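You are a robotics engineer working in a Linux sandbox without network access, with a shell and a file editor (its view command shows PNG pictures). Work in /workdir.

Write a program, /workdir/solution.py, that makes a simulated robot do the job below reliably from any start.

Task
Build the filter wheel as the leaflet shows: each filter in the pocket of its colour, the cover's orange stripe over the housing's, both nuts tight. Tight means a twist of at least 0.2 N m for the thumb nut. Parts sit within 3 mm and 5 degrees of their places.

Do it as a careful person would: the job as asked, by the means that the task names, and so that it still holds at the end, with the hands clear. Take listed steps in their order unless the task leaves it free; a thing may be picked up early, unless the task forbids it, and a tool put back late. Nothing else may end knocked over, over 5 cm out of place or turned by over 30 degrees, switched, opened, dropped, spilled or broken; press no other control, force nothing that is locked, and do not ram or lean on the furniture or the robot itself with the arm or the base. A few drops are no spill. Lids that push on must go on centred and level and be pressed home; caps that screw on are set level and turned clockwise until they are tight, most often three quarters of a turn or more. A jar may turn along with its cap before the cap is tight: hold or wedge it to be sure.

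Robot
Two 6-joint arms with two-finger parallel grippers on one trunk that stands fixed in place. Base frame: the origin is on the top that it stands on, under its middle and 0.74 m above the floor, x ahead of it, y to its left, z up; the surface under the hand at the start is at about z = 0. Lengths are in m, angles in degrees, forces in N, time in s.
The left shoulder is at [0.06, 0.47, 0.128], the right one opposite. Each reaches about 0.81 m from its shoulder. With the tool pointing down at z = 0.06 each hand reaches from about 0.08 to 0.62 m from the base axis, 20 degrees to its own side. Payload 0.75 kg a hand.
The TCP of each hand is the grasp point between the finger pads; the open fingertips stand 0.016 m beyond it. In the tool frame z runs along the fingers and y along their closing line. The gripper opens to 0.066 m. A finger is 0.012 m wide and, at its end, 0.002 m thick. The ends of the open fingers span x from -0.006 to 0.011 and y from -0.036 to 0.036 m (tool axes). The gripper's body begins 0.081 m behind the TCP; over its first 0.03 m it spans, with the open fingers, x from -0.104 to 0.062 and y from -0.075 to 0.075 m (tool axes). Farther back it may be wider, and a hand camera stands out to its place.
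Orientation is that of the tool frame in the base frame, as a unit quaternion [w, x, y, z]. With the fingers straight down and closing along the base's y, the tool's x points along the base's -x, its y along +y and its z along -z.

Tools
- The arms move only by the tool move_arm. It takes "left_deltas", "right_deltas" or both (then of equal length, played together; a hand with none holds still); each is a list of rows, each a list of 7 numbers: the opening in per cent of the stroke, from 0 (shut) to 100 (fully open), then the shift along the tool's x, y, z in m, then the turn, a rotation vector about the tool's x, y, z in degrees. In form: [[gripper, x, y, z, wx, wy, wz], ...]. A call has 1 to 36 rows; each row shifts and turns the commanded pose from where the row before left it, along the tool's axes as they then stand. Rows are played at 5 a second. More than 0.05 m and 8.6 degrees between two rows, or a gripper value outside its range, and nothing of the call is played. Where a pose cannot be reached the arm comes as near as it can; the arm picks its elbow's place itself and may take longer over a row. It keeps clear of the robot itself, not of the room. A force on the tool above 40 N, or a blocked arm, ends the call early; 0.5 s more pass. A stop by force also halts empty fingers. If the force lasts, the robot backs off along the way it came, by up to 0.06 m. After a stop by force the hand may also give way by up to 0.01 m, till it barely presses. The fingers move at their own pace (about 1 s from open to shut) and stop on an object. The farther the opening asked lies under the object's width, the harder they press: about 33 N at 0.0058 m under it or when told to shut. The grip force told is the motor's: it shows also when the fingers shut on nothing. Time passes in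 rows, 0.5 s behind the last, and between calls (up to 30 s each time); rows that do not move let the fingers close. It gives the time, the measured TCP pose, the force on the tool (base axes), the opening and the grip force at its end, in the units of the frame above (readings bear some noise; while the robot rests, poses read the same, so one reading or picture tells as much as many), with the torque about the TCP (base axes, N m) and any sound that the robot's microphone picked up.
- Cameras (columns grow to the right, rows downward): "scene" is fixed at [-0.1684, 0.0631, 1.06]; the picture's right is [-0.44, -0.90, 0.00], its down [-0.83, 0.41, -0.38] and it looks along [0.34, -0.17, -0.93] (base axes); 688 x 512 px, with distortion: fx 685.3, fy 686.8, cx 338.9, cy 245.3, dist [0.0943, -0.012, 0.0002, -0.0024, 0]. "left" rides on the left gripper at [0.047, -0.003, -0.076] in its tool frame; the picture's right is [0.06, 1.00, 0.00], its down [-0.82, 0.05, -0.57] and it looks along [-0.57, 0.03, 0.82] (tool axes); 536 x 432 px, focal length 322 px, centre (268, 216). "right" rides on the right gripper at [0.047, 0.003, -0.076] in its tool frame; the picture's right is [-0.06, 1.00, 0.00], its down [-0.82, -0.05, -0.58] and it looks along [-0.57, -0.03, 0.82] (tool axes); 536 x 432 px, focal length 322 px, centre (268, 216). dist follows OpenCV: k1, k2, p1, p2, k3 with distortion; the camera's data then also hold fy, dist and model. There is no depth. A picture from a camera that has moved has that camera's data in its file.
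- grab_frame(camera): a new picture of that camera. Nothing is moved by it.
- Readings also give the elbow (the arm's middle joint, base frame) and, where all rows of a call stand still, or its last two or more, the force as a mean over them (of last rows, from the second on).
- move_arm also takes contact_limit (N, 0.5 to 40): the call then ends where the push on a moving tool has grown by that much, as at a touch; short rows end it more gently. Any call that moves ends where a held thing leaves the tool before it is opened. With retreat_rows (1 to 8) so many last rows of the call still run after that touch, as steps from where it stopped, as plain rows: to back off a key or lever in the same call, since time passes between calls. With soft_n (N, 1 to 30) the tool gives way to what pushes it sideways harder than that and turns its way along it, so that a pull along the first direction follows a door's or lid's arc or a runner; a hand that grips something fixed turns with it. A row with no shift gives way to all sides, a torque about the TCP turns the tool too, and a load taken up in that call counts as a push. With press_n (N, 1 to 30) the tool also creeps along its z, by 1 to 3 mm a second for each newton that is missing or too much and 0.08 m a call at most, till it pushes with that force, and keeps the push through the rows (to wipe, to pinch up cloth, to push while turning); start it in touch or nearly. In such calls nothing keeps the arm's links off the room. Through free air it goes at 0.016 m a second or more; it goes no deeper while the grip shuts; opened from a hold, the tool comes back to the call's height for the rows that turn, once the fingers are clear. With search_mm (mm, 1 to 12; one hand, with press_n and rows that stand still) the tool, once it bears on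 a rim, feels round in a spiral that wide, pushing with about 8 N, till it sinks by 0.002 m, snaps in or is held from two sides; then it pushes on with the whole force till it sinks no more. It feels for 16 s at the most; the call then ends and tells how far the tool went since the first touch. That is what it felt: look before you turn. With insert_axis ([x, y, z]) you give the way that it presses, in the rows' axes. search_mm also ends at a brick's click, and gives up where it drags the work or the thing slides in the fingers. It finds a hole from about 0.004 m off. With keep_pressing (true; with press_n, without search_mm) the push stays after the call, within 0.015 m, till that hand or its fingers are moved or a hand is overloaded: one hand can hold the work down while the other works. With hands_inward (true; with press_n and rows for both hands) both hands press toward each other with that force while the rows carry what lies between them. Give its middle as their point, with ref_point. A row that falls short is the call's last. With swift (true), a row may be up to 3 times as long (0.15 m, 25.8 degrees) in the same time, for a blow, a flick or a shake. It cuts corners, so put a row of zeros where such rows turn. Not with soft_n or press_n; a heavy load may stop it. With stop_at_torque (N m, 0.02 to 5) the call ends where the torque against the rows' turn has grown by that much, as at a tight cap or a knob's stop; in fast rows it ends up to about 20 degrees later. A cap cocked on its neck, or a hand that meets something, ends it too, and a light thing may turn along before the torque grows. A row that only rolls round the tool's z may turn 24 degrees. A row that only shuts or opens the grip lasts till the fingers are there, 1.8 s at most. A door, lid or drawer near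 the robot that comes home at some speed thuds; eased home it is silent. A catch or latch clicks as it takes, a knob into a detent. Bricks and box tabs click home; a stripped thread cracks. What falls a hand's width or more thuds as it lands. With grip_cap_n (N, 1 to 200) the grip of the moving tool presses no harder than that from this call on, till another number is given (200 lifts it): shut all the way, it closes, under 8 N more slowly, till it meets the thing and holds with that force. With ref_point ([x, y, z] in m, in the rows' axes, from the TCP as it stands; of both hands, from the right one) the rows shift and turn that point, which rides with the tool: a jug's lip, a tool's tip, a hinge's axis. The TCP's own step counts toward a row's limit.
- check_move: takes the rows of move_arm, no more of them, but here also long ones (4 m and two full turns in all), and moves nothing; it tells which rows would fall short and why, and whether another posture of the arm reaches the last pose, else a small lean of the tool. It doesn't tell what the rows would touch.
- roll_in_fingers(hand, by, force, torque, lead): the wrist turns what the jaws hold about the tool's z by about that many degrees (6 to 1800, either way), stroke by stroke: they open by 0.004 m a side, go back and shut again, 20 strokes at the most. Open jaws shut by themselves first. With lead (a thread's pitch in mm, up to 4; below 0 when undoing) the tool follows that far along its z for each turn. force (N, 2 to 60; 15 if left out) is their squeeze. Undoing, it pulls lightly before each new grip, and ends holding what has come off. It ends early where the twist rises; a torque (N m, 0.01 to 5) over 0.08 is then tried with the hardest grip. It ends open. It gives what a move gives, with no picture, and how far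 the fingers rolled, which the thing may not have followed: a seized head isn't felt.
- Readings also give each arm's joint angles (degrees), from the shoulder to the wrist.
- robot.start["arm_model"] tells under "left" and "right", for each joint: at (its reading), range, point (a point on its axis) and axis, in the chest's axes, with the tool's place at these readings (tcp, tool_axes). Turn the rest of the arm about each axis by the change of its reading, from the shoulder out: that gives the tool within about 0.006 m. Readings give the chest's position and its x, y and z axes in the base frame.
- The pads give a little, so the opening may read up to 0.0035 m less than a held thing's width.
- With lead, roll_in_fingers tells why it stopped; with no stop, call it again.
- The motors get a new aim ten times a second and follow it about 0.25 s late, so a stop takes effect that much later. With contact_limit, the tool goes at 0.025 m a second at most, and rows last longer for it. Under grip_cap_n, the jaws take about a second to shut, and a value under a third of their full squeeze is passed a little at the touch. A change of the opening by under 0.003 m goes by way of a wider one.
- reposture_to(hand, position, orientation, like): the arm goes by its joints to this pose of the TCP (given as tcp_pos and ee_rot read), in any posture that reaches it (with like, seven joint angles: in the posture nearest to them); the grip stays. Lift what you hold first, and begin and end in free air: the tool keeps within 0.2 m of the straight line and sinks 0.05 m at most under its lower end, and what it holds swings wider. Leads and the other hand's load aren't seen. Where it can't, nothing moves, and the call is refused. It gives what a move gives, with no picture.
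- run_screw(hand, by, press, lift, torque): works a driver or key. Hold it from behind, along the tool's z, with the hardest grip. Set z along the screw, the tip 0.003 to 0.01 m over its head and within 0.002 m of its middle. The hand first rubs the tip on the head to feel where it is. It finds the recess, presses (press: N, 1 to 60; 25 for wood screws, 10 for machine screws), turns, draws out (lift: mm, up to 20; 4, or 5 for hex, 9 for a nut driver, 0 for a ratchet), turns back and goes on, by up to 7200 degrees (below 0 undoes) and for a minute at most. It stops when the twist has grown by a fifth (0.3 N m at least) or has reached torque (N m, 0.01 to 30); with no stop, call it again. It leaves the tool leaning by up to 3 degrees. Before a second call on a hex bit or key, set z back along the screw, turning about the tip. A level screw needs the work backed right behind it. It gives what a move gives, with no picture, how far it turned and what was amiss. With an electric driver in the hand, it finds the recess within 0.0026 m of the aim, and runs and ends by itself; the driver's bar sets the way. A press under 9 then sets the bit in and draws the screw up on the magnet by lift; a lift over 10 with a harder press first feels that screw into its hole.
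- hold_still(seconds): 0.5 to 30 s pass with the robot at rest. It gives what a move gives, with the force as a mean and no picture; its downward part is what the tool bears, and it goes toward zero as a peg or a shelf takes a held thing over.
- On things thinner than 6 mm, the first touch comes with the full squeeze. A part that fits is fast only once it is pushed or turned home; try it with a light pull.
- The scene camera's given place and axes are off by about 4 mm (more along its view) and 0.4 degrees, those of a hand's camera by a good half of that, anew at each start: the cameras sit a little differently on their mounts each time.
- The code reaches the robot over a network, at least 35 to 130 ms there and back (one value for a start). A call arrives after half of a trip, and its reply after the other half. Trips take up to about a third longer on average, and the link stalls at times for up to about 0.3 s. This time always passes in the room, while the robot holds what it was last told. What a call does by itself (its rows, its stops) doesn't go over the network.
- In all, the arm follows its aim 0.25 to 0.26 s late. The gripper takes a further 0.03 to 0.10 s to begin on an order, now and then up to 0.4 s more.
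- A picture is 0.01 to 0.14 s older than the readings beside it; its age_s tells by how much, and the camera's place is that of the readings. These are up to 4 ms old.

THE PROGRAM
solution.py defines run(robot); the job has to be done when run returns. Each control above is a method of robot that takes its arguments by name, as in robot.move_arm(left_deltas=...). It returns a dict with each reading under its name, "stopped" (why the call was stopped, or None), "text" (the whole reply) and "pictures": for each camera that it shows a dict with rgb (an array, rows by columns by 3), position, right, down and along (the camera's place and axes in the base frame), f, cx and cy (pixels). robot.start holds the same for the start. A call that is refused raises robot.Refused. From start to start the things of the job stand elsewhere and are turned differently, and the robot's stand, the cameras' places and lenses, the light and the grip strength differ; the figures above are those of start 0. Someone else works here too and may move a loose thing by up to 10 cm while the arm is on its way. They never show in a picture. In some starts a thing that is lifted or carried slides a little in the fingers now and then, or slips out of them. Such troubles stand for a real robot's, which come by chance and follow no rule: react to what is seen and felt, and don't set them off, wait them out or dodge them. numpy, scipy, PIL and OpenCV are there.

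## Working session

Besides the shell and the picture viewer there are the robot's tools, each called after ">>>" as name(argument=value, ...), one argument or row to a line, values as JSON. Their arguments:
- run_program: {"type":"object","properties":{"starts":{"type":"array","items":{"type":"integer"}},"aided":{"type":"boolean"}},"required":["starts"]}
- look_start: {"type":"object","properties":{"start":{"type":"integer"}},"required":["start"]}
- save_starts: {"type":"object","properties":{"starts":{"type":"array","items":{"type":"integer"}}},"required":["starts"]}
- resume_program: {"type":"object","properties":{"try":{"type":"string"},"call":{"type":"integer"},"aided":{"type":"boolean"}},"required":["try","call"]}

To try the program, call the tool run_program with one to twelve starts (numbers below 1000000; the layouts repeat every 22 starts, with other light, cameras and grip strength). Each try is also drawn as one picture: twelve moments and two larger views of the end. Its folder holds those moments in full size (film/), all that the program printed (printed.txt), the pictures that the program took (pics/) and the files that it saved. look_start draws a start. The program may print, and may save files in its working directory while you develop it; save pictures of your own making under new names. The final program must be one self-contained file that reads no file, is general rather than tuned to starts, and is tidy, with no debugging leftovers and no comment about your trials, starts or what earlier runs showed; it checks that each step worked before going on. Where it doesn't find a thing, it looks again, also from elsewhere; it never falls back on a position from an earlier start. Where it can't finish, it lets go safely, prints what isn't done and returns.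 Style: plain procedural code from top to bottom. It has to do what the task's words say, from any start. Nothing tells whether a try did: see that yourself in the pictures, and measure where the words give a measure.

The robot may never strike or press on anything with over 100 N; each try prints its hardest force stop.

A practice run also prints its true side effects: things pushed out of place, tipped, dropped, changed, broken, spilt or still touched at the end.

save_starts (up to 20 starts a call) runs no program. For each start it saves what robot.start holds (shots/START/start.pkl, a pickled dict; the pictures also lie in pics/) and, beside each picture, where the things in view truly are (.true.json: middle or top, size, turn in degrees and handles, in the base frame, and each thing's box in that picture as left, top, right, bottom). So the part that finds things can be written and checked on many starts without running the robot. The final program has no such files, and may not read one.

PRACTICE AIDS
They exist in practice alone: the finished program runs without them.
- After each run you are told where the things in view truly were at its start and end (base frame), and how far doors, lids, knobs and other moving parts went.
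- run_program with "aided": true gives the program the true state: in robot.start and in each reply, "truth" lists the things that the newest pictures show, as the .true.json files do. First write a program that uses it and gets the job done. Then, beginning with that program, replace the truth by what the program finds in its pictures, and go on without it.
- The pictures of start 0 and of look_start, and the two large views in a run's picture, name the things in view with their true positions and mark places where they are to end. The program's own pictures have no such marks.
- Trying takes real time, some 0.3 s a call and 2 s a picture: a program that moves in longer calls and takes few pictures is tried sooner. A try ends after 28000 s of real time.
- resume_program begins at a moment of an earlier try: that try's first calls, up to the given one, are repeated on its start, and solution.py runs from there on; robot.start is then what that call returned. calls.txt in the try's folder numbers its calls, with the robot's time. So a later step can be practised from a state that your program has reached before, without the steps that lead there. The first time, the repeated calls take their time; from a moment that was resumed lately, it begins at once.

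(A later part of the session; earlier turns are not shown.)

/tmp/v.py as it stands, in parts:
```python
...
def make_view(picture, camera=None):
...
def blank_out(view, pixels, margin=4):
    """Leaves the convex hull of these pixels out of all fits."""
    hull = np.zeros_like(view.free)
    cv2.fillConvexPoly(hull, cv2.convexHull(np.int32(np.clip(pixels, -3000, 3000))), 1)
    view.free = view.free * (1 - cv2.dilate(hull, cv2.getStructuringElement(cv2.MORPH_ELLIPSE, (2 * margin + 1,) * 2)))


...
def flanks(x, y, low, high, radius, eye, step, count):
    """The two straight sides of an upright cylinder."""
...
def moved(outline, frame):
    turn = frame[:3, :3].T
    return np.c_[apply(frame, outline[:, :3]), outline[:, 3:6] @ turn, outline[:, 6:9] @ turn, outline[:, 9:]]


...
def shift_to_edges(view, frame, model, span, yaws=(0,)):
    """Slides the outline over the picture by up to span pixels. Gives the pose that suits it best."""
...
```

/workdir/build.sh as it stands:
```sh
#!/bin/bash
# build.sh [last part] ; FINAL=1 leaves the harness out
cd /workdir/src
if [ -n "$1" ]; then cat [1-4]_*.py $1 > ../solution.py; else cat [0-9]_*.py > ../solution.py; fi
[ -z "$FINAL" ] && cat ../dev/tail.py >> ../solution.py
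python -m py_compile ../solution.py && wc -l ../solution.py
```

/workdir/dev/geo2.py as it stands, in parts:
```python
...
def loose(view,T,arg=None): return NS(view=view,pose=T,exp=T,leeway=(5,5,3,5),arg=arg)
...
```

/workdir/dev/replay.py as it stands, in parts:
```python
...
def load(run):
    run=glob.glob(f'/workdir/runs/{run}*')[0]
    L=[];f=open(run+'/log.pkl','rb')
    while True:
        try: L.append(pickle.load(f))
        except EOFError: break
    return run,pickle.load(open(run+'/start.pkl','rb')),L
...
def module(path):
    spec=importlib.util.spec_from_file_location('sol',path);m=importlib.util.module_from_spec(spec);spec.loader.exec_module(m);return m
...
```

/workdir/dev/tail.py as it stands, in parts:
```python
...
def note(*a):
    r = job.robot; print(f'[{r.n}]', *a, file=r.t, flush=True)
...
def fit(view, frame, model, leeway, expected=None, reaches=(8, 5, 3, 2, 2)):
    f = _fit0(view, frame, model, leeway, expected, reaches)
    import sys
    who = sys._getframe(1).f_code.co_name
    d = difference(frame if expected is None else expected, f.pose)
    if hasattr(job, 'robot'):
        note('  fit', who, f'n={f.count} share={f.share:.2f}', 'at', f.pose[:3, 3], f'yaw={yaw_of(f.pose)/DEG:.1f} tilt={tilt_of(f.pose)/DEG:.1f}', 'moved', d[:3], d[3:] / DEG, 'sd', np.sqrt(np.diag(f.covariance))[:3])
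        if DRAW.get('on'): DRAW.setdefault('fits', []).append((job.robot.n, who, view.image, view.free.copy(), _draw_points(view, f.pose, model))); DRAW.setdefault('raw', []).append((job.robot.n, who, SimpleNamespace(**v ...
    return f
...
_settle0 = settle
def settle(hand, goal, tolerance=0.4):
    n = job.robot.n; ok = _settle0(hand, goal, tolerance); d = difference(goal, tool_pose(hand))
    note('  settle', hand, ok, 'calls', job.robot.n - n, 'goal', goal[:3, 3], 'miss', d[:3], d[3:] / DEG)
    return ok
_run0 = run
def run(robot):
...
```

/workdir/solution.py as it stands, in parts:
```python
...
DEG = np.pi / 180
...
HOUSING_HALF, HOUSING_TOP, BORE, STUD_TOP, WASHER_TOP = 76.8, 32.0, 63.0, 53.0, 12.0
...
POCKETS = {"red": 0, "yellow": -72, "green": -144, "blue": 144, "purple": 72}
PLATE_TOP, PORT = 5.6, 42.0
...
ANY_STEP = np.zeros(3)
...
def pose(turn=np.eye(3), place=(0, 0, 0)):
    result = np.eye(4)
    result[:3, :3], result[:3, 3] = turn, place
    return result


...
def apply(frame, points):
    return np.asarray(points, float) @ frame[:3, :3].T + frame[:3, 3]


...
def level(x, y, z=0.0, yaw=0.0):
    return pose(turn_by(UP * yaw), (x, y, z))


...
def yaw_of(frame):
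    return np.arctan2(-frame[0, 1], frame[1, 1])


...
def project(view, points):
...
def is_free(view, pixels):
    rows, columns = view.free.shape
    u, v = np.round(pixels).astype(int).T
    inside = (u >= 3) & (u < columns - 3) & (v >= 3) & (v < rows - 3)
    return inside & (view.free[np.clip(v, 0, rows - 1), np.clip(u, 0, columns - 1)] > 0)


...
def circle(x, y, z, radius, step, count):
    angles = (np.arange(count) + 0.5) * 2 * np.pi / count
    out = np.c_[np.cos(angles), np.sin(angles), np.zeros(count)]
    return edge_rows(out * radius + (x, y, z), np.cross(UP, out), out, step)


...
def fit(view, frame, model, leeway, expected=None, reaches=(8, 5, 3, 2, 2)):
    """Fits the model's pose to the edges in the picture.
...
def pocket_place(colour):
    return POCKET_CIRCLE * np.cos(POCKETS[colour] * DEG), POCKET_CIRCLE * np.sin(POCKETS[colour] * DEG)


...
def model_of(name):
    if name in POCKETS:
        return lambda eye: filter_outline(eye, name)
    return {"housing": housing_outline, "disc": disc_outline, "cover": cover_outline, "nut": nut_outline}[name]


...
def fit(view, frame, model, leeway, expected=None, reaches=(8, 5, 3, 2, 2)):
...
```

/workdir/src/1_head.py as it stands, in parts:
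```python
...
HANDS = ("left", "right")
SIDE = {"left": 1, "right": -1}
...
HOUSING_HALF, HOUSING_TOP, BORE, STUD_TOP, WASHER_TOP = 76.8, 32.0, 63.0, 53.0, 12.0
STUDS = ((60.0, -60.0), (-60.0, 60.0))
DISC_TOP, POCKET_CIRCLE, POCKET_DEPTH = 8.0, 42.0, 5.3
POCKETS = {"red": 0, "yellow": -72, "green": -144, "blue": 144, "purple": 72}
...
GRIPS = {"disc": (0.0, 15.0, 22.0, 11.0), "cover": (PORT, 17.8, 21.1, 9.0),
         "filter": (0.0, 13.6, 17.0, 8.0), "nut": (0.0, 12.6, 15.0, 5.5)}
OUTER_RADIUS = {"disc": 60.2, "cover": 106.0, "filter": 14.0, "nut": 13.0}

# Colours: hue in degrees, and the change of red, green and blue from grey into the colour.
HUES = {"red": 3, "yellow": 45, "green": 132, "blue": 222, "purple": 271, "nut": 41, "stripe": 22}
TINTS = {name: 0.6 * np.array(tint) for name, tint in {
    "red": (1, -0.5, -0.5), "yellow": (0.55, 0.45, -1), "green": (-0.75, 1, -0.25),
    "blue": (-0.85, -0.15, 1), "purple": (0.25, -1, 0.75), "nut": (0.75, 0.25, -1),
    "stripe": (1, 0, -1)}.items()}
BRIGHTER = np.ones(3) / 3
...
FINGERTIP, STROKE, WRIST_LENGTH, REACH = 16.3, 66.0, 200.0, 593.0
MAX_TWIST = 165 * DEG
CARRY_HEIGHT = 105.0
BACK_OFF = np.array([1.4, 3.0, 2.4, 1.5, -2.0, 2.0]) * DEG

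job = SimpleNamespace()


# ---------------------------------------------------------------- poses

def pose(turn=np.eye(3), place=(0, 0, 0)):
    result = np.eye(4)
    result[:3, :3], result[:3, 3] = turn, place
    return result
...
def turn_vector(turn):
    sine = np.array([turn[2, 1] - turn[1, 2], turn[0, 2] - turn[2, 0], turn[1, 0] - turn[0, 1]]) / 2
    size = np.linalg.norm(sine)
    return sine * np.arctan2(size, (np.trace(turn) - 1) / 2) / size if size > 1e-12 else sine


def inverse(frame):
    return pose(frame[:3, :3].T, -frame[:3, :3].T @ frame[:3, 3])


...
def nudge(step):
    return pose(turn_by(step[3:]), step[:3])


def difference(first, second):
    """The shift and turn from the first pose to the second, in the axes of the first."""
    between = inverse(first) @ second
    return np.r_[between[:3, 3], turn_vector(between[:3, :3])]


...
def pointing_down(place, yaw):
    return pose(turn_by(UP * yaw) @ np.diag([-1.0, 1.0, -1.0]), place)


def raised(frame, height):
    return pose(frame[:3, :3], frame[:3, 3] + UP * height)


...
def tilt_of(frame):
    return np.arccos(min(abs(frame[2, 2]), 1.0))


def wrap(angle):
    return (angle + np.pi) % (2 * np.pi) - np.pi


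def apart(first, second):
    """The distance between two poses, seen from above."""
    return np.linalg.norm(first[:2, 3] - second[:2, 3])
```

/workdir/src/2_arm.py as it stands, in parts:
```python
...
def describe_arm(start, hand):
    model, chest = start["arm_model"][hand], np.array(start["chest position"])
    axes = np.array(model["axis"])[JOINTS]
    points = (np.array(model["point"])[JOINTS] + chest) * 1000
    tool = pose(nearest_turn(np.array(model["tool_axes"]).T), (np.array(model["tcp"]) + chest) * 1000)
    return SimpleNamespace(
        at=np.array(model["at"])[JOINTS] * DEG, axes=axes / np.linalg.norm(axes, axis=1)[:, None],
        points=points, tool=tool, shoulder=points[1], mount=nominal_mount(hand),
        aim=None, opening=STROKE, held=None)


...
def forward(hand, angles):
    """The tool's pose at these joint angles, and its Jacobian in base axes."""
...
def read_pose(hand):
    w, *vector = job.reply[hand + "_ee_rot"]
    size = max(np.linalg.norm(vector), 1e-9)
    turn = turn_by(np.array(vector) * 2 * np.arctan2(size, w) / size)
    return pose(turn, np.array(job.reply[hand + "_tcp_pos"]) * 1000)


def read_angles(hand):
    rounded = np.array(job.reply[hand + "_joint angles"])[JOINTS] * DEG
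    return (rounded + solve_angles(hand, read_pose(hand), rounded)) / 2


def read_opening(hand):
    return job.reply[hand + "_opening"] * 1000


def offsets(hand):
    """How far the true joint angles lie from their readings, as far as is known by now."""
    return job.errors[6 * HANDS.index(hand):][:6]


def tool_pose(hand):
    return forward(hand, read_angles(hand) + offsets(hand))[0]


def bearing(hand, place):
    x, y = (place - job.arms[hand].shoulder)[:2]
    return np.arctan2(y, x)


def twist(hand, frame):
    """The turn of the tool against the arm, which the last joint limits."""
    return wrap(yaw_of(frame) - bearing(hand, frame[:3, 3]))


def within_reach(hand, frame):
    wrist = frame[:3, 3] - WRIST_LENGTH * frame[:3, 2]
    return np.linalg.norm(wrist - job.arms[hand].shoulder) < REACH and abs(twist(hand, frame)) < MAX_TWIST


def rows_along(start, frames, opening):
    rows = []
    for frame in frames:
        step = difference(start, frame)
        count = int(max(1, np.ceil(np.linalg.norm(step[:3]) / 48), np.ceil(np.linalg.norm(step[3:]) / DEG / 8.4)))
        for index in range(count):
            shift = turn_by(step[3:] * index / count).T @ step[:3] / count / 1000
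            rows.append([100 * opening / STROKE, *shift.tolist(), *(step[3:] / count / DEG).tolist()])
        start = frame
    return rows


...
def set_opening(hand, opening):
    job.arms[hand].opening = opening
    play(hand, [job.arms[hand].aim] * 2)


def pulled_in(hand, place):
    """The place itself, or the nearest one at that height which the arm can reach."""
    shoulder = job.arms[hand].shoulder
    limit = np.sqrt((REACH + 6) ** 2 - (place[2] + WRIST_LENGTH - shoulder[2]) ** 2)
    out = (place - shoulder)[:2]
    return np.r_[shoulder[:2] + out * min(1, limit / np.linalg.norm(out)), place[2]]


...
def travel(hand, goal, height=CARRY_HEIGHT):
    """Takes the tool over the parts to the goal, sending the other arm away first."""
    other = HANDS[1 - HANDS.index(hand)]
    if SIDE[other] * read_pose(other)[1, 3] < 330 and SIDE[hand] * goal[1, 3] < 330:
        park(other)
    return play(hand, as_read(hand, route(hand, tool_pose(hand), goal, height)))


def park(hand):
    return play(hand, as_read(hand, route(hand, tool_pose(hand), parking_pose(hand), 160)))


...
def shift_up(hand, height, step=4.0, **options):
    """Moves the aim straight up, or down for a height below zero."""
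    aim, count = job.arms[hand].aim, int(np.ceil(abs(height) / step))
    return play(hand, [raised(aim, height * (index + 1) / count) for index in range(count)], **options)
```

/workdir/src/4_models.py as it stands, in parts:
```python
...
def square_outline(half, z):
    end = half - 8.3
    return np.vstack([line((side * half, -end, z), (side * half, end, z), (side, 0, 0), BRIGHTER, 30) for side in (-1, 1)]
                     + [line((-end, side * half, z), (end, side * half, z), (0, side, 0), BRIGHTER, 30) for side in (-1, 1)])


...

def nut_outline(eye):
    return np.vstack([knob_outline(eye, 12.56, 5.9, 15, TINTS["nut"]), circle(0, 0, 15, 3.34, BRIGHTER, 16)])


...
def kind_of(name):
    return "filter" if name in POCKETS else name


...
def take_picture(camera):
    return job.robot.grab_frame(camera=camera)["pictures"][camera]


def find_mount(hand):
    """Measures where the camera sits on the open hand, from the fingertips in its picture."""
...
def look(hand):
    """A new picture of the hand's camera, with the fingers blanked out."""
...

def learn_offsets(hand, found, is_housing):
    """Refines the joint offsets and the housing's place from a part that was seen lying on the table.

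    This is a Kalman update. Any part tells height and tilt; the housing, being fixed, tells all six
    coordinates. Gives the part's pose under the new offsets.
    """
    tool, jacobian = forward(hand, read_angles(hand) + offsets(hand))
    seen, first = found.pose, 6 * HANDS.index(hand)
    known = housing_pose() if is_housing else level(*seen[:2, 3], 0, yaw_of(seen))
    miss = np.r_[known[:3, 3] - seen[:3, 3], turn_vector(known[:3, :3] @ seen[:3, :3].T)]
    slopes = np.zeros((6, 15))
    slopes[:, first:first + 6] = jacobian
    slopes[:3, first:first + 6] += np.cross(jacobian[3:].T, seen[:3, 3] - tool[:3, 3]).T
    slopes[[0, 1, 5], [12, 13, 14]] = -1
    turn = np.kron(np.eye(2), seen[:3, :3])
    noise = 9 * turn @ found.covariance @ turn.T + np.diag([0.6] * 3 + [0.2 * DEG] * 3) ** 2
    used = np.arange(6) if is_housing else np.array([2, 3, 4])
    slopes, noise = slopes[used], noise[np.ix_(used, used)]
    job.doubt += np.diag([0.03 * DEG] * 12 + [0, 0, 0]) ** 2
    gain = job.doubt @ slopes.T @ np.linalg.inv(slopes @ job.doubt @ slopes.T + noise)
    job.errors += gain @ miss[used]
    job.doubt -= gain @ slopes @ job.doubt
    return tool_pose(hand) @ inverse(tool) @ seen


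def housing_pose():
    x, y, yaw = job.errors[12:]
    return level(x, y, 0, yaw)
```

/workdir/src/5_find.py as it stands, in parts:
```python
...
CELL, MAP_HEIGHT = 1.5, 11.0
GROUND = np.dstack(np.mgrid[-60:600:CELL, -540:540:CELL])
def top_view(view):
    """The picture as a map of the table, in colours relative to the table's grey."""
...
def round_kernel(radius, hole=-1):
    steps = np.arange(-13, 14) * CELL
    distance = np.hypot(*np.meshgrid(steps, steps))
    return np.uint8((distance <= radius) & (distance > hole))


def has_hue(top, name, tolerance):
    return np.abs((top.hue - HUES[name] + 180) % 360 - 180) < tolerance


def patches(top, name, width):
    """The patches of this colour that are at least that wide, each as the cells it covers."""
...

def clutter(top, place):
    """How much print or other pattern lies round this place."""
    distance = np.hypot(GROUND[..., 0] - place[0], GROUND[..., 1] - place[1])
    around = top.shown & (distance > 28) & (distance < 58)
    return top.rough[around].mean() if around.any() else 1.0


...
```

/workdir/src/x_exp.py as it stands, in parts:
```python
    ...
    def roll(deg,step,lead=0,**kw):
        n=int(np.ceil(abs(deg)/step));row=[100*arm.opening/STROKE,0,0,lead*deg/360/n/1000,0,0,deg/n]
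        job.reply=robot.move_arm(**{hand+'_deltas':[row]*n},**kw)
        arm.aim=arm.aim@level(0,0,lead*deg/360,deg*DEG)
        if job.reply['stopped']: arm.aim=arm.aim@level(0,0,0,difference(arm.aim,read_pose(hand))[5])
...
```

```bash
cd /workdir; python - <<'E'
p='src/5_find.py';s=open(p).read()
a=s.index("def clutter")
s=s[:a]+'''def on_leaflet(top, place):
    """Tells a drawing from a part: it lies far back, with print all round it."""
    distance = np.hypot(GROUND[..., 0] - place[0], GROUND[..., 1] - place[1])
    around = top.shown & (distance > 28) & (distance < 58)
    return place[0] > 430 and top.rough[around].sum() >= 0.105 * around.sum()


def brightness(view, top, points):
    """The brightness at those of the points that show, relative to the table's."""
    pixels = project(view, points)
    u, v = np.round(pixels[is_free(view, pixels)]).astype(int).T
    return (view.image[v, u] / top.grey).mean(1) if len(u) > len(pixels) / 3 else np.ones(1)


def ring_points(x, y, z, radius, count=24):
    return circle(x, y, z, radius, ANY_STEP, count)[:, :3]


def spot_knobs(view, top, name):
    """The filters of this colour, or the nuts, the likeliest first. A nut has a dark hole."""
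    found = []
    for cells in patches(top, name, 10):
        place = GROUND[cells].mean(0)
        size = len(cells[0]) * CELL ** 2 / (560 + 270 * top.slant[cells].mean())
        if not 0.6 < size < 1.5 or np.median(top.saturation[cells]) < 0.35 or on_leaflet(top, place):
            continue
        if name in ("yellow", "nut"):
            middles = place + np.mgrid[-3:4:1.5, -3:4:1.5].reshape(2, -1).T
            hole = min(brightness(view, top, ring_points(x, y, 15, 1.2, 6)).mean() for x, y in middles)
            if (hole < 0.72 * np.median(brightness(view, top, ring_points(*place, 15, 8)))) != (name == "nut"):
                continue
        found.append((abs(size - 1.05), level(*place)))
    return [place for _, place in sorted(found, key=lambda entry: entry[0])]


def spot_disc(top):
    """Searches all places and turns for the five coloured rings."""
    ring, inside = (np.float32(kernel) / kernel.sum() for kernel in (round_kernel(19, 14.5), round_kernel(11)))
    answers = {}
    for colour in POCKETS:
        strength = np.float32(np.minimum(top.saturation / 0.3, 1) * has_hue(top, colour, 18))
        answers[colour] = np.sqrt(np.maximum(cv2.filter2D(strength, -1, ring - inside), 0))
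    best_score, found = 2.1, []
    for yaw in np.arange(0, 360, 4) * DEG:
        score = 0
        for colour in POCKETS:
            shift = apply(level(0, 0, 0, yaw), (*pocket_place(colour), 0))[:2] / CELL
            score = score + np.roll(answers[colour], -np.round(shift).astype(int), (0, 1))
        if score.max() > best_score:
            best_score, found = score.max(), [level(*GROUND[np.unravel_index(score.argmax(), score.shape)], 0, yaw)]
    return found


def beside_stripe(view, points, height):
    """The two poses of a square whose orange stripe, at that height, covers these points of the map."""
    eye, across = view.camera[:3, 3], np.linalg.eigh(np.cov(points.T))[1][:, 0]
    middle = eye[:2] + (points.mean(0) - eye[:2]) * (eye[2] - height) / (eye[2] - MAP_HEIGHT)
    return [level(*middle + 71.8 * inward, 0, np.arctan2(inward[1], inward[0])) for inward in (across, -across)]


def spot_striped(view, top, name):
    """Finds the housing by the dark bore beside its stripe, and the cover by its dark port."""
    best_count, found = 0, []
    for cells in patches(top, "stripe", 3):
        points = GROUND[cells]
        if not 60 < np.linalg.norm(np.ptp(points, axis=0)) < 135 or points[:, 0].mean() > 500:
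            continue
        bore = ring_points(0, 0, HOUSING_TOP, 58)
        guesses = [frame for frame in beside_stripe(view, points, HOUSING_TOP)
                   if np.percentile(brightness(view, top, apply(frame, bore)), (20, 85)) @ (2, 1) < 1.15]
        if name == "cover":
            port = ring_points(PORT, 0, 18, 14.5)
            guesses = [frame for frame in beside_stripe(view, points, PLATE_TOP)
                       if not guesses and frame[0, 3] < 500 and np.median(brightness(view, top, apply(frame, port))) < 0.45]
        for frame in guesses:
            fitted = fit(view, frame, model_of(name), (5, 0.5, 0.3, 3), reaches=(5, 3, 2))
            if fitted.count > best_count and fitted.share > 0.4:
                best_count, found = fitted.count, [level(*fitted.pose[:2, 3], 0, yaw_of(fitted.pose))]
    return found


def spot(view, top, name):
    if name == "disc":
        return spot_disc(top)
    if name in ("housing", "cover"):
        return spot_striped(view, top, name)
    return spot_knobs(view, top, name)[:2 if name == "nut" else 1]
'''
open(p,'w').write(s)
E
cat > dev/f1.py <<'E'
import sys,pickle,numpy as np,cv2,time;sys.path.insert(0,'/workdir/dev')
from replay import *;from types import SimpleNamespace as NS
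from multiprocessing import Pool
cv2.setNumThreads(1)
m=module('/workdir/solution.py');V,T=pickle.load(open('/workdir/dev/views.pkl','rb'))
N=('housing','disc','cover','red','yellow','green','blue','purple','nut')
def one(i):
    s,tag,v=V[i];v=NS(**v);v.image=v.image.astype(np.float32);top=m.top_view(v)
    return i,s,tag,{n:m.spot(v,top,n) for n in N}
R=Pool(2).map(one,range(len(V)));seen={};H={}
for i,s,tag,F in R:
    t=T[s%22];tol=25 if tag in('scene','shot') else 65
    for n in N:
        for f in F[n]:
            y=m.yaw_of(f)/m.DEG
            if n=='housing':
                ok=170<f[0,3]<340 and abs(f[1,3]-15)<110 and abs(y)<15
                if tag in('scene','shot'): H.setdefault(s%22,[]).append((*f[:2,3],y))
            else: ok=any(np.linalg.norm(q[:2]-f[:2,3])<tol and (n not in('disc','cover') or abs((y-q[2]+180)%360-180)<14) for q in t[n])
            if not ok: print('FALSE',i,s,tag,n,f[:2,3].round(),round(y),[q.round() for q in t.get(n,[])])
            elif tag!='shot': seen.setdefault((s,tag=='scene'),[]).append(n)
for s in range(1100,1122):
    miss=lambda k:[n for n in N if seen.get((s,k),[]).count(n)<(2 if n=='nut' else 1)]
    print(s,'scene misses',miss(True),'| hands miss',miss(False),'|',np.round(H.get(s%22,[]),1).tolist())
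E
./build.sh; time python dev/f1.py
```

```text
843 ../solution.py
1100 scene misses ['blue'] | hands miss ['cover'] | [[218.2, 19.8, -0.0], [237.9, 22.5, -0.4], [229.6, 12.8, 0.0]]
1101 scene misses [] | hands miss [] | [[268.7, -28.8, 0.2], [270.5, -31.7, 0.2], [278.5, -17.8, 0.1]]
1102 scene misses [] | hands miss ['blue'] | [[279.1, 25.3, -0.2], [275.8, 8.7, -0.4], [280.8, 13.4, 0.3]]
1103 scene misses [] | hands miss [] | [[276.5, -37.9, -0.3], [272.8, -19.6, 0.3], [278.3, -27.2, -0.1]]
1104 scene misses [] | hands miss ['green'] | [[275.9, 65.8, -0.2], [273.6, 67.9, 0.2], [271.4, 67.0, -0.1]]
1105 scene misses [] | hands miss [] | [[274.7, -18.0, 0.2], [278.8, -29.4, 0.2], [263.8, -33.8, -0.1]]
1106 scene misses [] | hands miss ['red'] | [[276.6, -20.8, 0.1], [284.7, -43.7, -0.4], [278.2, -29.2, -0.0]]
1107 scene misses [] | hands miss [] | [[279.6, -32.6, 0.1], [280.6, -30.4, -0.1], [279.4, -23.8, 0.1]]
1108 scene misses [] | hands miss [] | [[284.9, 14.2, 0.0], [278.5, 11.7, -0.4], [282.6, 30.9, -0.1]]
1109 scene misses [] | hands miss ['red'] | [[281.3, -38.4, -0.2], [279.1, -32.2, -0.1], [278.7, -36.4, -0.1]]
1110 scene misses [] | hands miss [] | [[272.9, -29.7, 0.3], [273.3, -33.8, -0.2]]
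1111 scene misses [] | hands miss [] | [[215.3, 14.5, -0.2], [232.6, 13.3, 0.1]]
1112 scene misses ['nut'] | hands miss ['cover'] | [[223.2, 11.7, -0.0], [225.0, 25.9, 0.3], [219.6, 20.9, 0.4]]
1113 scene misses [] | hands miss [] | [[227.2, 16.0, 0.0], [225.3, 12.2, 0.0], [228.4, 23.1, -0.2]]
1114 scene misses [] | hands miss [] | [[228.1, 13.1, -0.0], [222.8, 12.2, -0.1], [226.8, 19.9, -0.0]]
1115 scene misses ['nut'] | hands miss [] | [[270.6, -28.6, 0.2], [276.3, -33.8, -0.1], [268.8, -25.4, -0.0]]
1116 scene misses [] | hands miss [] | [[277.5, -28.6, 0.1], [295.0, -31.8, -0.2], [278.5, -35.1, 0.1]]
1117 scene misses ['cover', 'nut'] | hands miss [] | [[231.3, 11.1, -0.3], [211.6, 22.4, 0.3], [230.5, 20.7, -0.2]]
1118 scene misses [] | hands miss [] | [[273.2, -36.0, 0.3], [272.9, -28.7, 0.3], [276.8, -24.3, 0.1]]
1119 scene misses [] | hands miss [] | [[268.5, -31.1, -0.1], [285.5, -29.8, -0.3], [276.2, -12.8, -0.1]]
1120 scene misses [] | hands miss [] | [[280.4, -47.2, -0.2], [272.8, -29.9, -0.1], [260.5, -31.4, -0.2]]
1121 scene misses [] | hands miss [] | [[276.7, -17.9, 0.1], [269.9, -19.6, -0.1], [268.1, -25.6, 0.2]]
real	1m41.622s
user	3m3.044s
sys	0m6.477s
```

```bash
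cd /workdir; python - <<'E'
p='src/1_head.py';s=open(p).read()
s=s.replace('''OUTER_RADIUS = {"disc": 60.2, "cover": 106.0, "filter": 14.0, "nut": 13.0}
''','''OUTER_RADIUS = {"disc": 60.2, "cover": 106.0, "filter": 14.0, "nut": 13.0}
# For each kind of part: the height of its underside when it is in place (a nut: before it is screwed
# down), how far above that it is lined up, and by how much it may miss that height.
SEATS = {"disc": (12.0, 32.0, 2.5), "filter": (14.7, 20.0, 2.7), "cover": (32.0, 30.0, 4.0), "nut": (43.4, 17.0, 5.0)}
PITCH, TIGHT = 1.0, 0.2
''').replace("DISC_TOP, POCKET_CIRCLE, POCKET_DEPTH = 8.0, 42.0, 5.3","DISC_TOP, POCKET_CIRCLE = 8.0, 42.0")
s=s.replace('''job = SimpleNamespace()
''','''job = SimpleNamespace()


class Stuck(Exception):
    """The job cannot go on."""
''')
open(p,'w').write(s)

p='src/2_arm.py';s=open(p).read()
a=s.index("def within_reach");b=s.index("def rows_along")
s=s[:a]+'''def strain(hand, frame):
    """How awkward the pose is for this arm: near 0 if it is easy, infinite if it is out of reach."""
    stretch = np.linalg.norm(frame[:3, 3] - WRIST_LENGTH * frame[:3, 2] - job.arms[hand].shoulder)
    turn = abs(twist(hand, frame))
    if stretch > REACH or turn > MAX_TWIST:
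        return np.inf
    return max(stretch - REACH + 20, 0) / 5 + (turn / MAX_TWIST) ** 2 + 4 * (turn > MAX_TWIST - 10 * DEG)


'''+s[b:]
s=s.replace("aim=None, opening=STROKE, held=None)","aim=read_pose(hand), opening=STROKE, load=None)")
s=s.replace("def settle(hand, goal, tolerance=0.4):","def settle(hand, goal, tolerance):")
open(p,'w').write(s)

p='src/4_models.py';s=open(p).read()
s=s.replace('''def nut_outline''','''def seated_filter_outline(eye, colour):
    """A filter in its pocket shows little but its top."""
    return np.vstack([circle(0, 0, 17, 13.6, ANY_STEP, 40), circle(0, 0, 17, 11.57, BRIGHTER, 50),
                      flanks(0, 0, 9, 16, 13.6, eye, -TINTS[colour], 5)])


def nut_outline''')
a=s.index("def learn_offsets");b=s.index("def housing_pose")
s=s[:a]+'''def learn_offsets(hand, found):
    """Refines the arm's joint offsets and the housing's place from a fit of the housing: a Kalman update."""
    tool, jacobian = forward(hand, read_angles(hand) + offsets(hand))
    seen, known, first = found.pose, housing_pose(), 6 * HANDS.index(hand)
    miss = np.r_[known[:3, 3] - seen[:3, 3], turn_vector(known[:3, :3] @ seen[:3, :3].T)]
    slopes = np.zeros((6, 15))
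    slopes[:, first:first + 6] = jacobian
    slopes[:3, first:first + 6] += np.cross(jacobian[3:].T, seen[:3, 3] - tool[:3, 3]).T
    slopes[[0, 1, 5], [12, 13, 14]] = -1
    turn = np.kron(np.eye(2), seen[:3, :3])
    noise = 9 * turn @ found.covariance @ turn.T + np.diag([0.6] * 3 + [0.2 * DEG] * 3) ** 2
    job.doubt += np.diag([0.03 * DEG] * 12 + [0, 0, 0]) ** 2
    gain = job.doubt @ slopes.T @ np.linalg.inv(slopes @ job.doubt @ slopes.T + noise)
    job.errors += gain @ miss
    job.doubt -= gain @ slopes @ job.doubt


'''+s[b:]
open(p,'w').write(s)
E
cat > src/6_search.py <<'E'
# ---------------------------------------------------------------- keeping track of the parts
# job.loose and job.built list the parts that lie about and those that are in place, as (name, pose).

def places_of(name):
    return [place for other, place in job.loose if other == name]


def forget(name, place):
    job.loose = [(other, where) for other, where in job.loose
                 if other != name or name == "nut" and apart(where, place) > 30]


def remember(name, place):
    forget(name, place)
    job.loose.append((name, place))


def hide_built_nuts(view):
    for name, place in job.built:
        if name == "nut":
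            blank_out(view, project(view, apply(place, hull_of(name))), 8)


def survey(view):
    """Notes all the parts that the picture shows and that are still needed."""
    hide_built_nuts(view)
    top = top_view(view)
    for name in dict.fromkeys(job.wanted):
        for place in spot(view, top, name):
            remember(name, place)


def search(name):
    """Looks for a part that isn't known: with the scene camera, then with the hands from many places."""
    if not places_of(name):
        for hand in HANDS:
            park(hand)
        survey(make_view(take_picture("scene")))
    for height, swing in ((260, 0), (200, 35)):
        for hand in HANDS:
            for x, y, yaw in LOOKOUTS:
                if places_of(name):
                    return
                job.arms[hand].opening = STROKE
                travel(hand, pointing_down((x, y * SIDE[hand], height), (yaw - swing) * SIDE[hand] * DEG))
                survey(look(hand))
    if not places_of(name):
        raise Stuck(f"the {title_of(name)} is nowhere to be seen")


def title_of(name):
    return f"{name} filter" if name in POCKETS else name


def best_fit(view, name, guesses, leeway):
    """The best fit of the part from any of these guesses, or None if none suits the picture."""
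    model, yaws = model_of(name), (0,) if kind_of(name) in ("filter", "nut") else (-6, -3, 0, 3, 6)
    fits = [fit(view, start, model, leeway, guess)
            for guess in guesses for start in (guess, shift_to_edges(view, guess, model, 44, yaws))]
    best = max(fits, key=lambda found: found.count * found.share)
    return best if best.share > 0.45 and best.count > 45 else None


def locate(hand, name, place):
    """Measures a part that should lie below the hand, though it may have been moved. Gives the fit or None."""
    view = look(hand)
    hide_built_nuts(view)
    guesses = [place]
    spotted = sorted(spot(view, top_view(view), name), key=lambda where: apart(where, place))
    for where in spotted[:1]:
        sight = view.camera[:3, 3] - where[:3, 3]
        heights = (0, 16, 32) if name != "housing" and apart(where, housing_pose()) < 115 else (0,)
        guesses += [pose(where[:3, :3], where[:3, 3] + sight * height / sight[2]) for height in heights]
    return best_fit(view, name, guesses, (10, 10, 3, 4))


def calibrate(hand):
    """Shows the housing to the hand from several sides, to learn the offsets of the arm's joints."""
    good = 0
    for back, height, yaw in CALIBRATION_VIEWS:
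        for rise, swing in ((0, 0), (30, 20)):
            turn = (yaw - swing) * SIDE[hand] * DEG
            place = apply(housing_pose() @ level(0, 0, 0, turn), (-back, 0, height + rise))
            travel(hand, pointing_down(pulled_in(hand, place, 12), turn))
            found = locate(hand, "housing", housing_pose())
            if found:
                learn_offsets(hand, found)
                good += 1
                break
    if good < 2:
        raise Stuck(f"the {hand} hand cannot make out the housing")
E
cat > src/7_grips.py <<'E'
# ---------------------------------------------------------------- choosing a grip

def hull_of(name):
    """Points round the foot and the top of a part, in its own frame."""
    x, radius, top, _ = GRIPS[kind_of(name)]
    if name == "cover":
        return np.vstack([square_outline(HOUSING_HALF, PLATE_TOP)[:, :3], ring_points(x, 0, top, radius)])
    outer = OUTER_RADIUS[kind_of(name)]
    return np.vstack([ring_points(0, 0, 0, outer, 40), ring_points(0, 0, DISC_TOP, outer, 40), ring_points(x, 0, top, radius)])


def obstacles(place):
    """Points on the edges of all that stands on the table, but for the loose part at this place."""
    housing = [square_outline(HOUSING_HALF, HOUSING_TOP)[:, :3], ring_points(0, 0, HOUSING_TOP, BORE, 60)]
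    housing += [ring_points(x, y, STUD_TOP, 3, 4) for x, y in STUDS] + [ring_points(0, y, 6, 12) for y in (-90, 90)]
    points = [apply(housing_pose(), np.vstack(housing))] + [ring_points(0, 0, z, radius) for z, radius in POST]
    points += [ring_points(*arm.shoulder[:2], z, radius, 60) for arm in job.arms.values() for z, radius in ARM_FOOT]
    points += [apply(where, hull_of(name)) for name, where in job.loose + job.built if where is not place]
    return np.vstack(points)


def room_for_hand(grasp, opening, points):
    """How far the open hand, and the camera's line of sight to the fingertips, keep from the points."""
    x, y, z = apply(inverse(grasp), points).T
    rise = np.clip(FINGERTIP - z, 0, 110)
    back = np.where(rise > 90, 108, 2 + 0.36 * rise)
    return np.max([x - 16 - 0.5 * rise, -x - back, np.abs(y) - opening / 2 - 2 - 0.45 * rise, 4 * (z - FINGERTIP)], 0).min()


def wide_opening(name):
    return 2 * GRIPS[kind_of(name)][1] + 15


def grasp_pose(name, place, yaw, lean):
    """The tool's pose for taking the part. A nut is held on the wrist's axis, all else mid-pad."""
    x, _, _, tips = GRIPS[kind_of(name)]
    tip_to_tool = pose(place=(0 if name == "nut" else -2.5, 0, -FINGERTIP))
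    return pointing_down(apply(place, (x, 0, tips)), yaw) @ nudge((0, 0, 0, 0, lean, 0)) @ tip_to_tool


def turned_to(name, place, yaw):
    """Filters and nuts are round, so their frame may be turned to the hand's yaw."""
    return place @ level(0, 0, 0, wrap(yaw - yaw_of(place))) if kind_of(name) in ("filter", "nut") else place


def choose_grip(name, place, seat, hands=HANDS):
    """The easiest way for one arm to take the part from its place to the seat, or None."""
    kind, points, best = kind_of(name), obstacles(place), None
    turns = {"filter": (0, 15, -15, 30, -30), "nut": (0, 45, -45, 90, -90, 180)}.get(kind, (0,))
    for lean in (0,) if kind == "nut" else (0, 8, -8, 15, -15):
        for yaw in np.arange(0, 360, 10) * DEG:
            lying = turned_to(name, place, yaw)
            grasp = grasp_pose(name, lying, yaw, lean * DEG)
            cost = 2 * abs(lean) + 4 * max(0, 12 - room_for_hand(grasp, wide_opening(name), points))
            cost += sum(20 * max(0, np.cos(yaw - failed)) ** 3 for failed in job.failed_yaws)
            if kind == "cover":
                cost += 12 * (1 + np.cos(yaw - yaw_of(place)))
            for hand in hands:
                for turn in turns:
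                    aimed = seat @ level(0, 0, 0, turn * DEG)
                    release = aimed @ inverse(lying) @ grasp
                    total = cost + abs(turn) / 15 + strain(hand, raised(grasp, 60)) + strain(hand, raised(release, 40))
                    if total < (best.cost if best else np.inf):
                        best = SimpleNamespace(cost=total, hand=hand, yaw=yaw, lean=lean * DEG, seat=aimed)
    return best


def handover_spot(name, place):
    """A free spot on the table that both arms reach."""
    points, best_room, best = obstacles(place), 15, None
    for x in range(110, 400, 15):
        for y in range(-120, 121, 15):
            where = level(x, y, 0, yaw_of(place))
            above = raised(grasp_pose(name, where, 0, 0), 75)
            room = np.linalg.norm(points[:, :2] - (x, y), axis=1).min() - OUTER_RADIUS[kind_of(name)]
            room = min(room, 45) - abs(y) / 30 - x / 60
            if room > best_room and apart(where, housing_pose()) > 100 and all(strain(hand, above) < 5 for hand in HANDS):
                best_room, best = room, where
    if best is None:
        raise Stuck(f"no arm can take the {title_of(name)} to its place")
    return best
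E
cat > src/8_handling.py <<'E'
# ---------------------------------------------------------------- picking and placing
# An arm's load has the part's name, its pose in the tool frame, and the place it was taken from.

def holds(hand, name):
    width = 2 * GRIPS[kind_of(name)][1]
    return width - 7 < read_opening(hand) < width + 3


def lift_clear(hand, height=60):
    shift_up(hand, height, 10)


def let_go(hand, name):
    set_opening(hand, wide_opening(name))
    job.arms[hand].load = None
    lift_clear(hand)


def approach(name, place, grip):
    """Brings the open hand right over the part. Gives the part's pose, or None if it wasn't as expected."""
    hand = grip.hand
    job.arms[hand].opening = wide_opening(name) if place[2, 3] > 8 else STROKE
    if not travel(hand, raised(grasp_pose(name, place, grip.yaw, grip.lean), 65)):
        return None
    found = locate(hand, name, place)
    forget(name, place)
    if not found:
        return None
    lying = turned_to(name, found.pose, grip.yaw)
    if apart(lying, place) > 25 or kind_of(name) in ("disc", "cover") and abs(wrap(yaw_of(lying) - yaw_of(place))) > 8 * DEG:
        remember(name, lying)
        return None
    job.arms[hand].opening = wide_opening(name)
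    settle(hand, raised(grasp_pose(name, lying, grip.yaw, grip.lean), 25), 1.5)
    found = best_fit(look(hand), name, [lying], (3, 2, 2, 2))
    if not found:
        return None
    remember(name, found.pose)
    return turned_to(name, found.pose, grip.yaw) if apart(found.pose, lying) < 8 else None


def pick_up(name, place, grip):
    """Takes the part off the table. Tells whether the hand now holds it."""
    hand, lying = grip.hand, approach(name, place, grip)
    if lying is None:
        return False
    grasp = grasp_pose(name, lying, grip.yaw, grip.lean)
    settle(hand, raised(grasp, 25), 0.9)
    shift_up(hand, grasp[2, 3] - tool_pose(hand)[2, 3], contact_limit=15)
    if tool_pose(hand)[2, 3] > grasp[2, 3] + 4:
        lift_clear(hand)
        return False
    set_opening(hand, 0)
    forget(name, lying)
    job.arms[hand].load = SimpleNamespace(name=name, pose=inverse(tool_pose(hand)) @ lying, origin=lying)
    if holds(hand, name):
        lift_clear(hand, 50)
    if not holds(hand, name):
        let_go(hand, name)
        remember(name, lying)
    return job.arms[hand].load is not None


def check_load(hand):
    """Measures how the part sits in the fingers. Gives the picture, or None if the part is gone."""
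    load = job.arms[hand].load
    if not holds(hand, load.name):
        return None
    view, tool = look(hand), tool_pose(hand)
    found = best_fit(view, load.name, [tool @ load.pose], (3, 3, 4, 3))
    if found:
        load.pose = inverse(tool) @ found.pose
    blank_out(view, project(view, apply(tool @ load.pose, hull_of(load.name))))
    return view


def disc_in(view):
    """The pose of the disc on its shaft, where it has a little play to turn."""
    index = [name for name, _ in job.built].index("disc")
    for name, place in job.built[index + 1:]:
        blank_out(view, project(view, apply(place, hull_of(name)[40:])), 2)
    found = fit(view, job.built[index][1], disc_outline, (1.0, 1.0, 0.3, 2.5), reaches=(6, 4, 3, 2))
    if found.count > 50:
        job.built[index] = "disc", found.pose
    return job.built[index][1]


def pocket_pose(disc, colour):
    """The seat of a filter, turned so that the fingers close along the circle of the pockets."""
    return disc @ level(*pocket_place(colour), SEATS["filter"][0] - SEATS["disc"][0], POCKETS[colour] * DEG)


def set_down(hand, seat, on_table):
    """Lines the load up over the seat and lowers it till it bears. Tells whether it went all the way."""
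    load = job.arms[hand].load
    _, gap, slack = SEATS[kind_of(load.name)]
    travel(hand, raised(seat, gap + 20) @ inverse(load.pose), CARRY_HEIGHT + (20 if load.name == "cover" else 0))
    for attempt in range(5):
        if holds(hand, load.name):
            settle(hand, raised(seat, gap) @ inverse(load.pose), 1.2)
        view = check_load(hand)
        if view is None:
            return False
        if load.name in POCKETS and not on_table:
            seat = level(*pocket_pose(disc_in(view), load.name)[:3, 3], yaw_of(seat))
        aside = level(0, 0, 0, attempt * 2 * np.pi / 3)[:2, 0] * (attempt > 1)
        settle(hand, raised(seat, gap) @ level(*aside) @ inverse(load.pose), 0.6)
        if not holds(hand, load.name):
            return False
        shift_up(hand, seat[2, 3] - 3.5 - (tool_pose(hand) @ load.pose)[2, 3], 3, contact_limit=18)
        if check_load(hand) is None:
            return False
        reached = tool_pose(hand) @ load.pose
        if on_table or reached[2, 3] < seat[2, 3] + slack and tilt_of(reached) < 6 * DEG:
            return True
        lift_clear(hand, gap + 8)
    return False


def sits_well(hand, name, seat):
    """Looks whether the part that was just let go lies on its seat. Gives its pose, or None."""
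    view = look(hand)
    if name in POCKETS:
        blank = SimpleNamespace(**vars(view))
        blank_out(blank, project(view, apply(seat, hull_of(name)[40:])), 2)
        seat = level(*pocket_pose(disc_in(blank), name)[:3, 3], yaw_of(seat))
        found = fit(view, seat, lambda eye: seated_filter_outline(eye, name), (2, 0.2, 0.3, 1))
    else:
        found = fit(view, seat, model_of(name), (2, 3, 2, 3))
    miss = difference(seat, found.pose)
    good = found.share > 0.4 and np.linalg.norm(miss[:2]) < 2.5 and abs(miss[2]) < SEATS[kind_of(name)][2] + 1
    return found.pose if good and np.linalg.norm(miss[3:]) < 4.5 * DEG else None


def put_back(hand):
    """Returns the load, if there still is one, to the table where it came from."""
    load = job.arms[hand].load
    if holds(hand, load.name):
        origin = level(*load.origin[:2, 3], 0, yaw_of(load.origin))
        if load.origin[2, 3] > 8:
            origin = handover_spot(load.name, origin)
        if set_down(hand, origin, True):
            remember(load.name, origin)
    let_go(hand, load.name)


def install(name, seat):
    """Fetches the part and puts it on the seat, starting over where a step fails. Gives the hand that did it."""
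    job.failed_yaws = []
    for _ in range(12):
        search(name)
        grips = [(choose_grip(name, place, seat), place) for place in places_of(name)]
        grip, place = min(grips, key=lambda entry: entry[0].cost if entry[0] else np.inf)
        handover = grip is None
        if handover:
            grip = choose_grip(name, place, handover_spot(name, place))
        if grip is None:
            forget(name, place)
        elif not pick_up(name, place, grip):
            job.failed_yaws.append(grip.yaw)
        elif not set_down(grip.hand, grip.seat, handover):
            put_back(grip.hand)
        else:
            let_go(grip.hand, name)
            reached = None if handover else sits_well(grip.hand, name, grip.seat)
            if reached is not None:
                job.built.append((name, reached))
                job.wanted.remove(name)
                return grip.hand
            remember(name, grip.seat)
    raise Stuck(f"the {title_of(name)} would not go into its place")


# ---------------------------------------------------------------- the thumb nuts

def roll(hand, degrees, step, **options):
    """Turns the tool clockwise and follows the thread. Tells whether it went all the way."""
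    aim, count = job.arms[hand].aim, int(np.ceil(degrees / step))
    angles = degrees * np.arange(1, count + 1) / count
    rows = [[0, 0, 0, PITCH * degrees / count / 360 / 1000, 0, 0, degrees / count]] * count
    job.reply = job.robot.move_arm(**{hand + "_deltas": rows}, **options)
    job.arms[hand].aim = read_pose(hand) if job.reply["stopped"] else aim @ level(0, 0, PITCH * degrees / 360, angles[-1] * DEG)
    return not job.reply["stopped"]


def regrip(hand, nut):
    """Winds the open hand back over the nut and takes hold of it again. Tells whether it has it."""
    arm, facing_out = job.arms[hand], bearing(hand, nut[:3, 3])
    above = raised(grasp_pose("nut", nut, facing_out + STROKE_TURN / 2 * DEG, 0), 18)
    arm.opening = wide_opening("nut")
    back = STROKE_TURN / 2 - twist(hand, tool_pose(hand)) / DEG
    count = int(abs(back) / 22) + 1
    job.reply = job.robot.move_arm(**{hand + "_deltas": [[100 * arm.opening / STROKE, 0, 0, 0, 0, 0, -back / count]] * count})
    arm.aim = read_pose(hand) if job.reply["stopped"] else arm.aim @ level(0, 0, 0, -back * DEG)
    settle(hand, above, 1.0)
    shift_up(hand, above[2, 3] - 18 - tool_pose(hand)[2, 3], contact_limit=18)
    set_opening(hand, 0)
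    return holds(hand, "nut")


def twist_felt(hand):
    return job.reply[hand + "_torque"][2]


def tighten(hand, stud):
    """Screws the nut on this stud down, stroke by stroke, till it resists with more than the twist asked for."""
    height, turned = SEATS["nut"][0], 0
    for _ in range(16):
        if not regrip(hand, level(*stud[:2, 3], max(height - PITCH * turned / 360, COVER_NUT))):
            let_go(hand, "nut")
            return False
        before = twist(hand, tool_pose(hand))
        free = roll(hand, STROKE_TURN - 30, 10, stop_at_torque=0.15)
        turned += (before - twist(hand, tool_pose(hand))) / DEG
        for _ in range(0 if free else 8):
            roll(hand, 3, 1.5)
            if twist_felt(hand) > TIGHT + 0.13:
                let_go(hand, "nut")
                return True
        set_opening(hand, wide_opening("nut"))
        lift_clear(hand, 22)
    return False
E
cat > src/9_run.py <<'E'
# ---------------------------------------------------------------- the job

def prepare(robot):
    job.robot, job.reply = robot, robot.start
    job.errors = np.zeros(15)
    job.doubt = np.diag(np.r_[np.tile([0.7, 0.7, 0.7, 2, 2, 2], 2) * DEG, 10, 10, 0.5 * DEG]) ** 2
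    job.arms = {hand: describe_arm(robot.start, hand) for hand in HANDS}
    job.loose, job.built, job.failed_yaws = [], [], []
    job.wanted = ["housing", "disc", *POCKETS, "cover", "nut", "nut"]


def find_housing():
    for hand in HANDS:
        park(hand)
        find_mount(hand)
    search("housing")
    place = places_of("housing")[0]
    job.errors[12:] = *place[:2, 3], yaw_of(place)
    forget("housing", place)
    job.wanted.remove("housing")
    for hand in reversed(HANDS):
        calibrate(hand)


def build():
    find_housing()
    install("disc", raised(housing_pose(), SEATS["disc"][0]))
    for colour in POCKETS:
        install(colour, pocket_pose(job.built[0][1], colour))
    install("cover", raised(housing_pose(), SEATS["cover"][0]))
    for x, y in STUDS:
        stud = housing_pose() @ level(x, y, SEATS["nut"][0], np.arctan2(-y, -x))
        if not tighten(install("nut", stud), stud):
            raise Stuck("a nut did not get tight")


def run(robot):
    prepare(robot)
    try:
        build()
        print("The filter wheel is built.")
    except (Stuck, robot.Refused) as trouble:
        print(f"Not finished: {trouble}. Still to do: {', '.join(job.wanted)}.")
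    for hand in HANDS:
        park(hand)
E
python - <<'E'
p='/workdir/src/1_head.py';s=open(p).read()
s=s.replace("PITCH, TIGHT = 1.0, 0.2","PITCH, TIGHT, COVER_NUT = 1.0, 0.2, 37.6")
s=s.replace('''BACK_OFF = np.array([1.4, 3.0, 2.4, 1.5, -2.0, 2.0]) * DEG
''','''BACK_OFF = np.array([1.4, 3.0, 2.4, 1.5, -2.0, 2.0]) * DEG
STROKE_TURN = 310
# The robot's camera post and the feet of its arms, as (height, radius).
POST = ((35, 42), (70, 34), (130, 22), (200, 22), (270, 22))
ARM_FOOT = ((14, 104), (70, 66))
# Where the left hand searches the table from, as (x, y, yaw), and where it views the housing from, as
# (distance back from its middle, height, yaw). The right hand does the mirror image.
LOOKOUTS = ((200, 100, 0), (300, 270, 0), (320, 200, 60), (220, 290, 90), (150, 250, 180), (170, 100, -170))
CALIBRATION_VIEWS = ((0, 150, 0), (60, 115, -135), (70, 115, -45), (0, 105, 80))
''')
open(p,'w').write(s)
p='/workdir/src/2_arm.py';s=open(p).read()
s=s.replace("def pulled_in(hand, place):","def pulled_in(hand, place, margin=-6):").replace("(REACH + 6) ** 2","(REACH - margin) ** 2")
open(p,'w').write(s)
p='/workdir/dev/tail.py';s=open(p).read()
s=s.replace("def settle(hand, goal, tolerance=0.4):","def settle(hand, goal, tolerance):")
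s=s.replace("_run0 = run",'''def _brief(a):
    if isinstance(a, np.ndarray) and a.shape == (4, 4): return f'<{a[0,3]:.1f} {a[1,3]:.1f} {a[2,3]:.1f} y{yaw_of(a)/DEG:.1f} t{tilt_of(a)/DEG:.1f}>'
    if isinstance(a, SimpleNamespace):
        if hasattr(a, 'image'): return 'view'
        if hasattr(a, 'share'): return f'fit{_brief(a.pose)} n={a.count} s={a.share:.2f}'
        if hasattr(a, 'cost'): return f'grip({a.hand} cost={a.cost:.1f} yaw={a.yaw/DEG:.0f} lean={a.lean/DEG:.0f} seat={_brief(a.seat)})'
        return '..'
    if isinstance(a, (list, tuple)): return '[' + ' '.join(_brief(b) for b in a) + ']'
    if isinstance(a, (float, np.floating)): return f'{a:.2f}'
    return str(a)
def _state(hand):
    arm = job.arms[hand]; t = tool_pose(hand); r = job.reply
    return f'tool{_brief(t)} op={read_opening(hand):.1f} F={r[hand+"_force"]} Tz={r[hand+"_torque"][2]}' + (f' held={arm.load.pose[:3,3]} part{_brief(t @ arm.load.pose)}' if arm.load else '')
def _wrap(name, before=False, extra=None):
    f0 = globals()[name]
    def f(*a, **k):
        if before and hasattr(job, 'arms'): note('##', name, _brief(a), f't={job.reply.get("clock")}')
        r = f0(*a, **k)
        if hasattr(job, 'arms'): note('=', name, _brief(a), '->', _brief(r), extra(*a) if extra else '')
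        return r
    globals()[name] = f
for _n in ('install', 'tighten', 'put_back', 'calibrate'): _wrap(_n, True)
for _n in ('choose_grip', 'handover_spot', 'best_fit', 'pick_up', 'set_down', 'sits_well', 'find_mount', 'spot_disc') :
    if _n in globals() and _n != 'spot_disc': _wrap(_n)
for _n in ('shift_up', 'check_load', 'roll', 'regrip', 'set_opening'): _wrap(_n, False, lambda h, *a: _state(h))
_wrap('survey', False, lambda *a: _brief(job.loose))
_wrap('learn_offsets', False, lambda *a: f'{_brief(housing_pose())} {job.errors[:12]/DEG}')
_run0 = run''')
s=s.replace("        note('  fit', who,","        if who not in ('best_fit', '<listcomp>', 'spot_striped'): note('  fit', who,")
open(p,'w').write(s)
E
./build.sh
```

```text
1325 ../solution.py
```

>>> run_program(
  starts=[1101,1102],
  aided=true,
)

```text
start 1101: the program ran to its end; ended at 281 s after 103 calls; force stops 0; side effects: none; picture: runs/018_start1101/film.png
truly, at the start (base frame, m): filter disc middle [0.32, 0.191, 0.012], turned -100.0 degrees; red filter middle [0.127, -0.357, 0.009], turned -92.0 degrees; yellow filter middle [0.32, -0.442, 0.009], turned -1.0 degrees; green filter middle [0.246, 0.323, 0.009], turned -158.0 degrees; blue filter middle [0.162, -0.207, 0.009], turned -87.0 degrees; purple filter middle [0.036, 0.191, 0.009], turned 64.0 degrees; clear cover middle [0.326, -0.265, 0.011], turned 6.0 degrees; thumb nut middle [0.168, 0.005, 0.008], turned 16.0 degrees; thumb nut middle [0.186, 0.053, 0.008], turned -4.0 degrees; leaflet middle [0.607, -0.013, 0.133], turned -78.0 degrees
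truly, at the end (base frame, m): filter disc middle [0.275, -0.03, 0.023], turned -88.0 degrees; red filter middle [0.127, -0.357, 0.009], turned -92.0 degrees; yellow filter middle [0.32, -0.442, 0.009], turned -1.0 degrees; green filter middle [0.246, 0.323, 0.009], turned -158.0 degrees; blue filter middle [0.162, -0.207, 0.009], turned -87.0 degrees; purple filter middle [0.036, 0.191, 0.009], turned 64.0 degrees; clear cover middle [0.326, -0.265, 0.011], turned 6.0 degrees; thumb nut middle [0.168, 0.005, 0.008], turned 16.0 degrees; thumb nut middle [0.186, 0.053, 0.008], turned -4.0 degrees
Not finished: the red filter would not go into its place. Still to do: red, yellow, green, blue, purple, cover, nut, nut.
calls 103 clock 281.1 cpu 20.8

start 1102: the program ran to its end; ended at 919 s after 442 calls; force stops 0; side effects: none; picture: runs/018_start1102/film.png
truly, at the start (base frame, m): filter disc middle [0.481, 0.321, 0.012], turned -55.0 degrees; red filter middle [0.098, -0.32, 0.009], turned -16.0 degrees; yellow filter middle [0.218, -0.135, 0.009], turned 32.0 degrees; green filter middle [0.252, 0.182, 0.009], turned -66.0 degrees; blue filter middle [0.232, -0.384, 0.009], turned -111.0 degrees; purple filter middle [0.39, 0.196, 0.009], turned -29.0 degrees; clear cover middle [0.366, -0.224, 0.011], turned -163.0 degrees; thumb nut middle [0.141, 0.132, 0.008], turned 17.0 degrees; thumb nut middle [0.334, 0.199, 0.008], turned 66.0 degrees; leaflet middle [0.629, -0.038, 0.133], turned -97.0 degrees
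truly, at the end (base frame, m): filter disc middle [0.275, 0.02, 0.023], turned -92.0 degrees; red filter middle [0.317, 0.018, 0.023], turned -101.0 degrees; yellow filter middle [0.286, -0.02, 0.023], turned -105.0 degrees; green filter middle [0.24, -0.003, 0.023], turned -152.0 degrees; blue filter middle [0.242, 0.046, 0.023], turned 2.0 degrees; purple filter middle [0.289, 0.059, 0.023], turned 80.0 degrees; clear cover middle [0.275, 0.02, 0.043], turned -90.0 degrees; thumb nut middle [0.335, -0.04, 0.045], turned 126.0 degrees; thumb nut middle [0.215, 0.08, 0.045], turned 47.0 degrees
The filter wheel is built.
calls 442 clock 919.1 cpu 32.8
```

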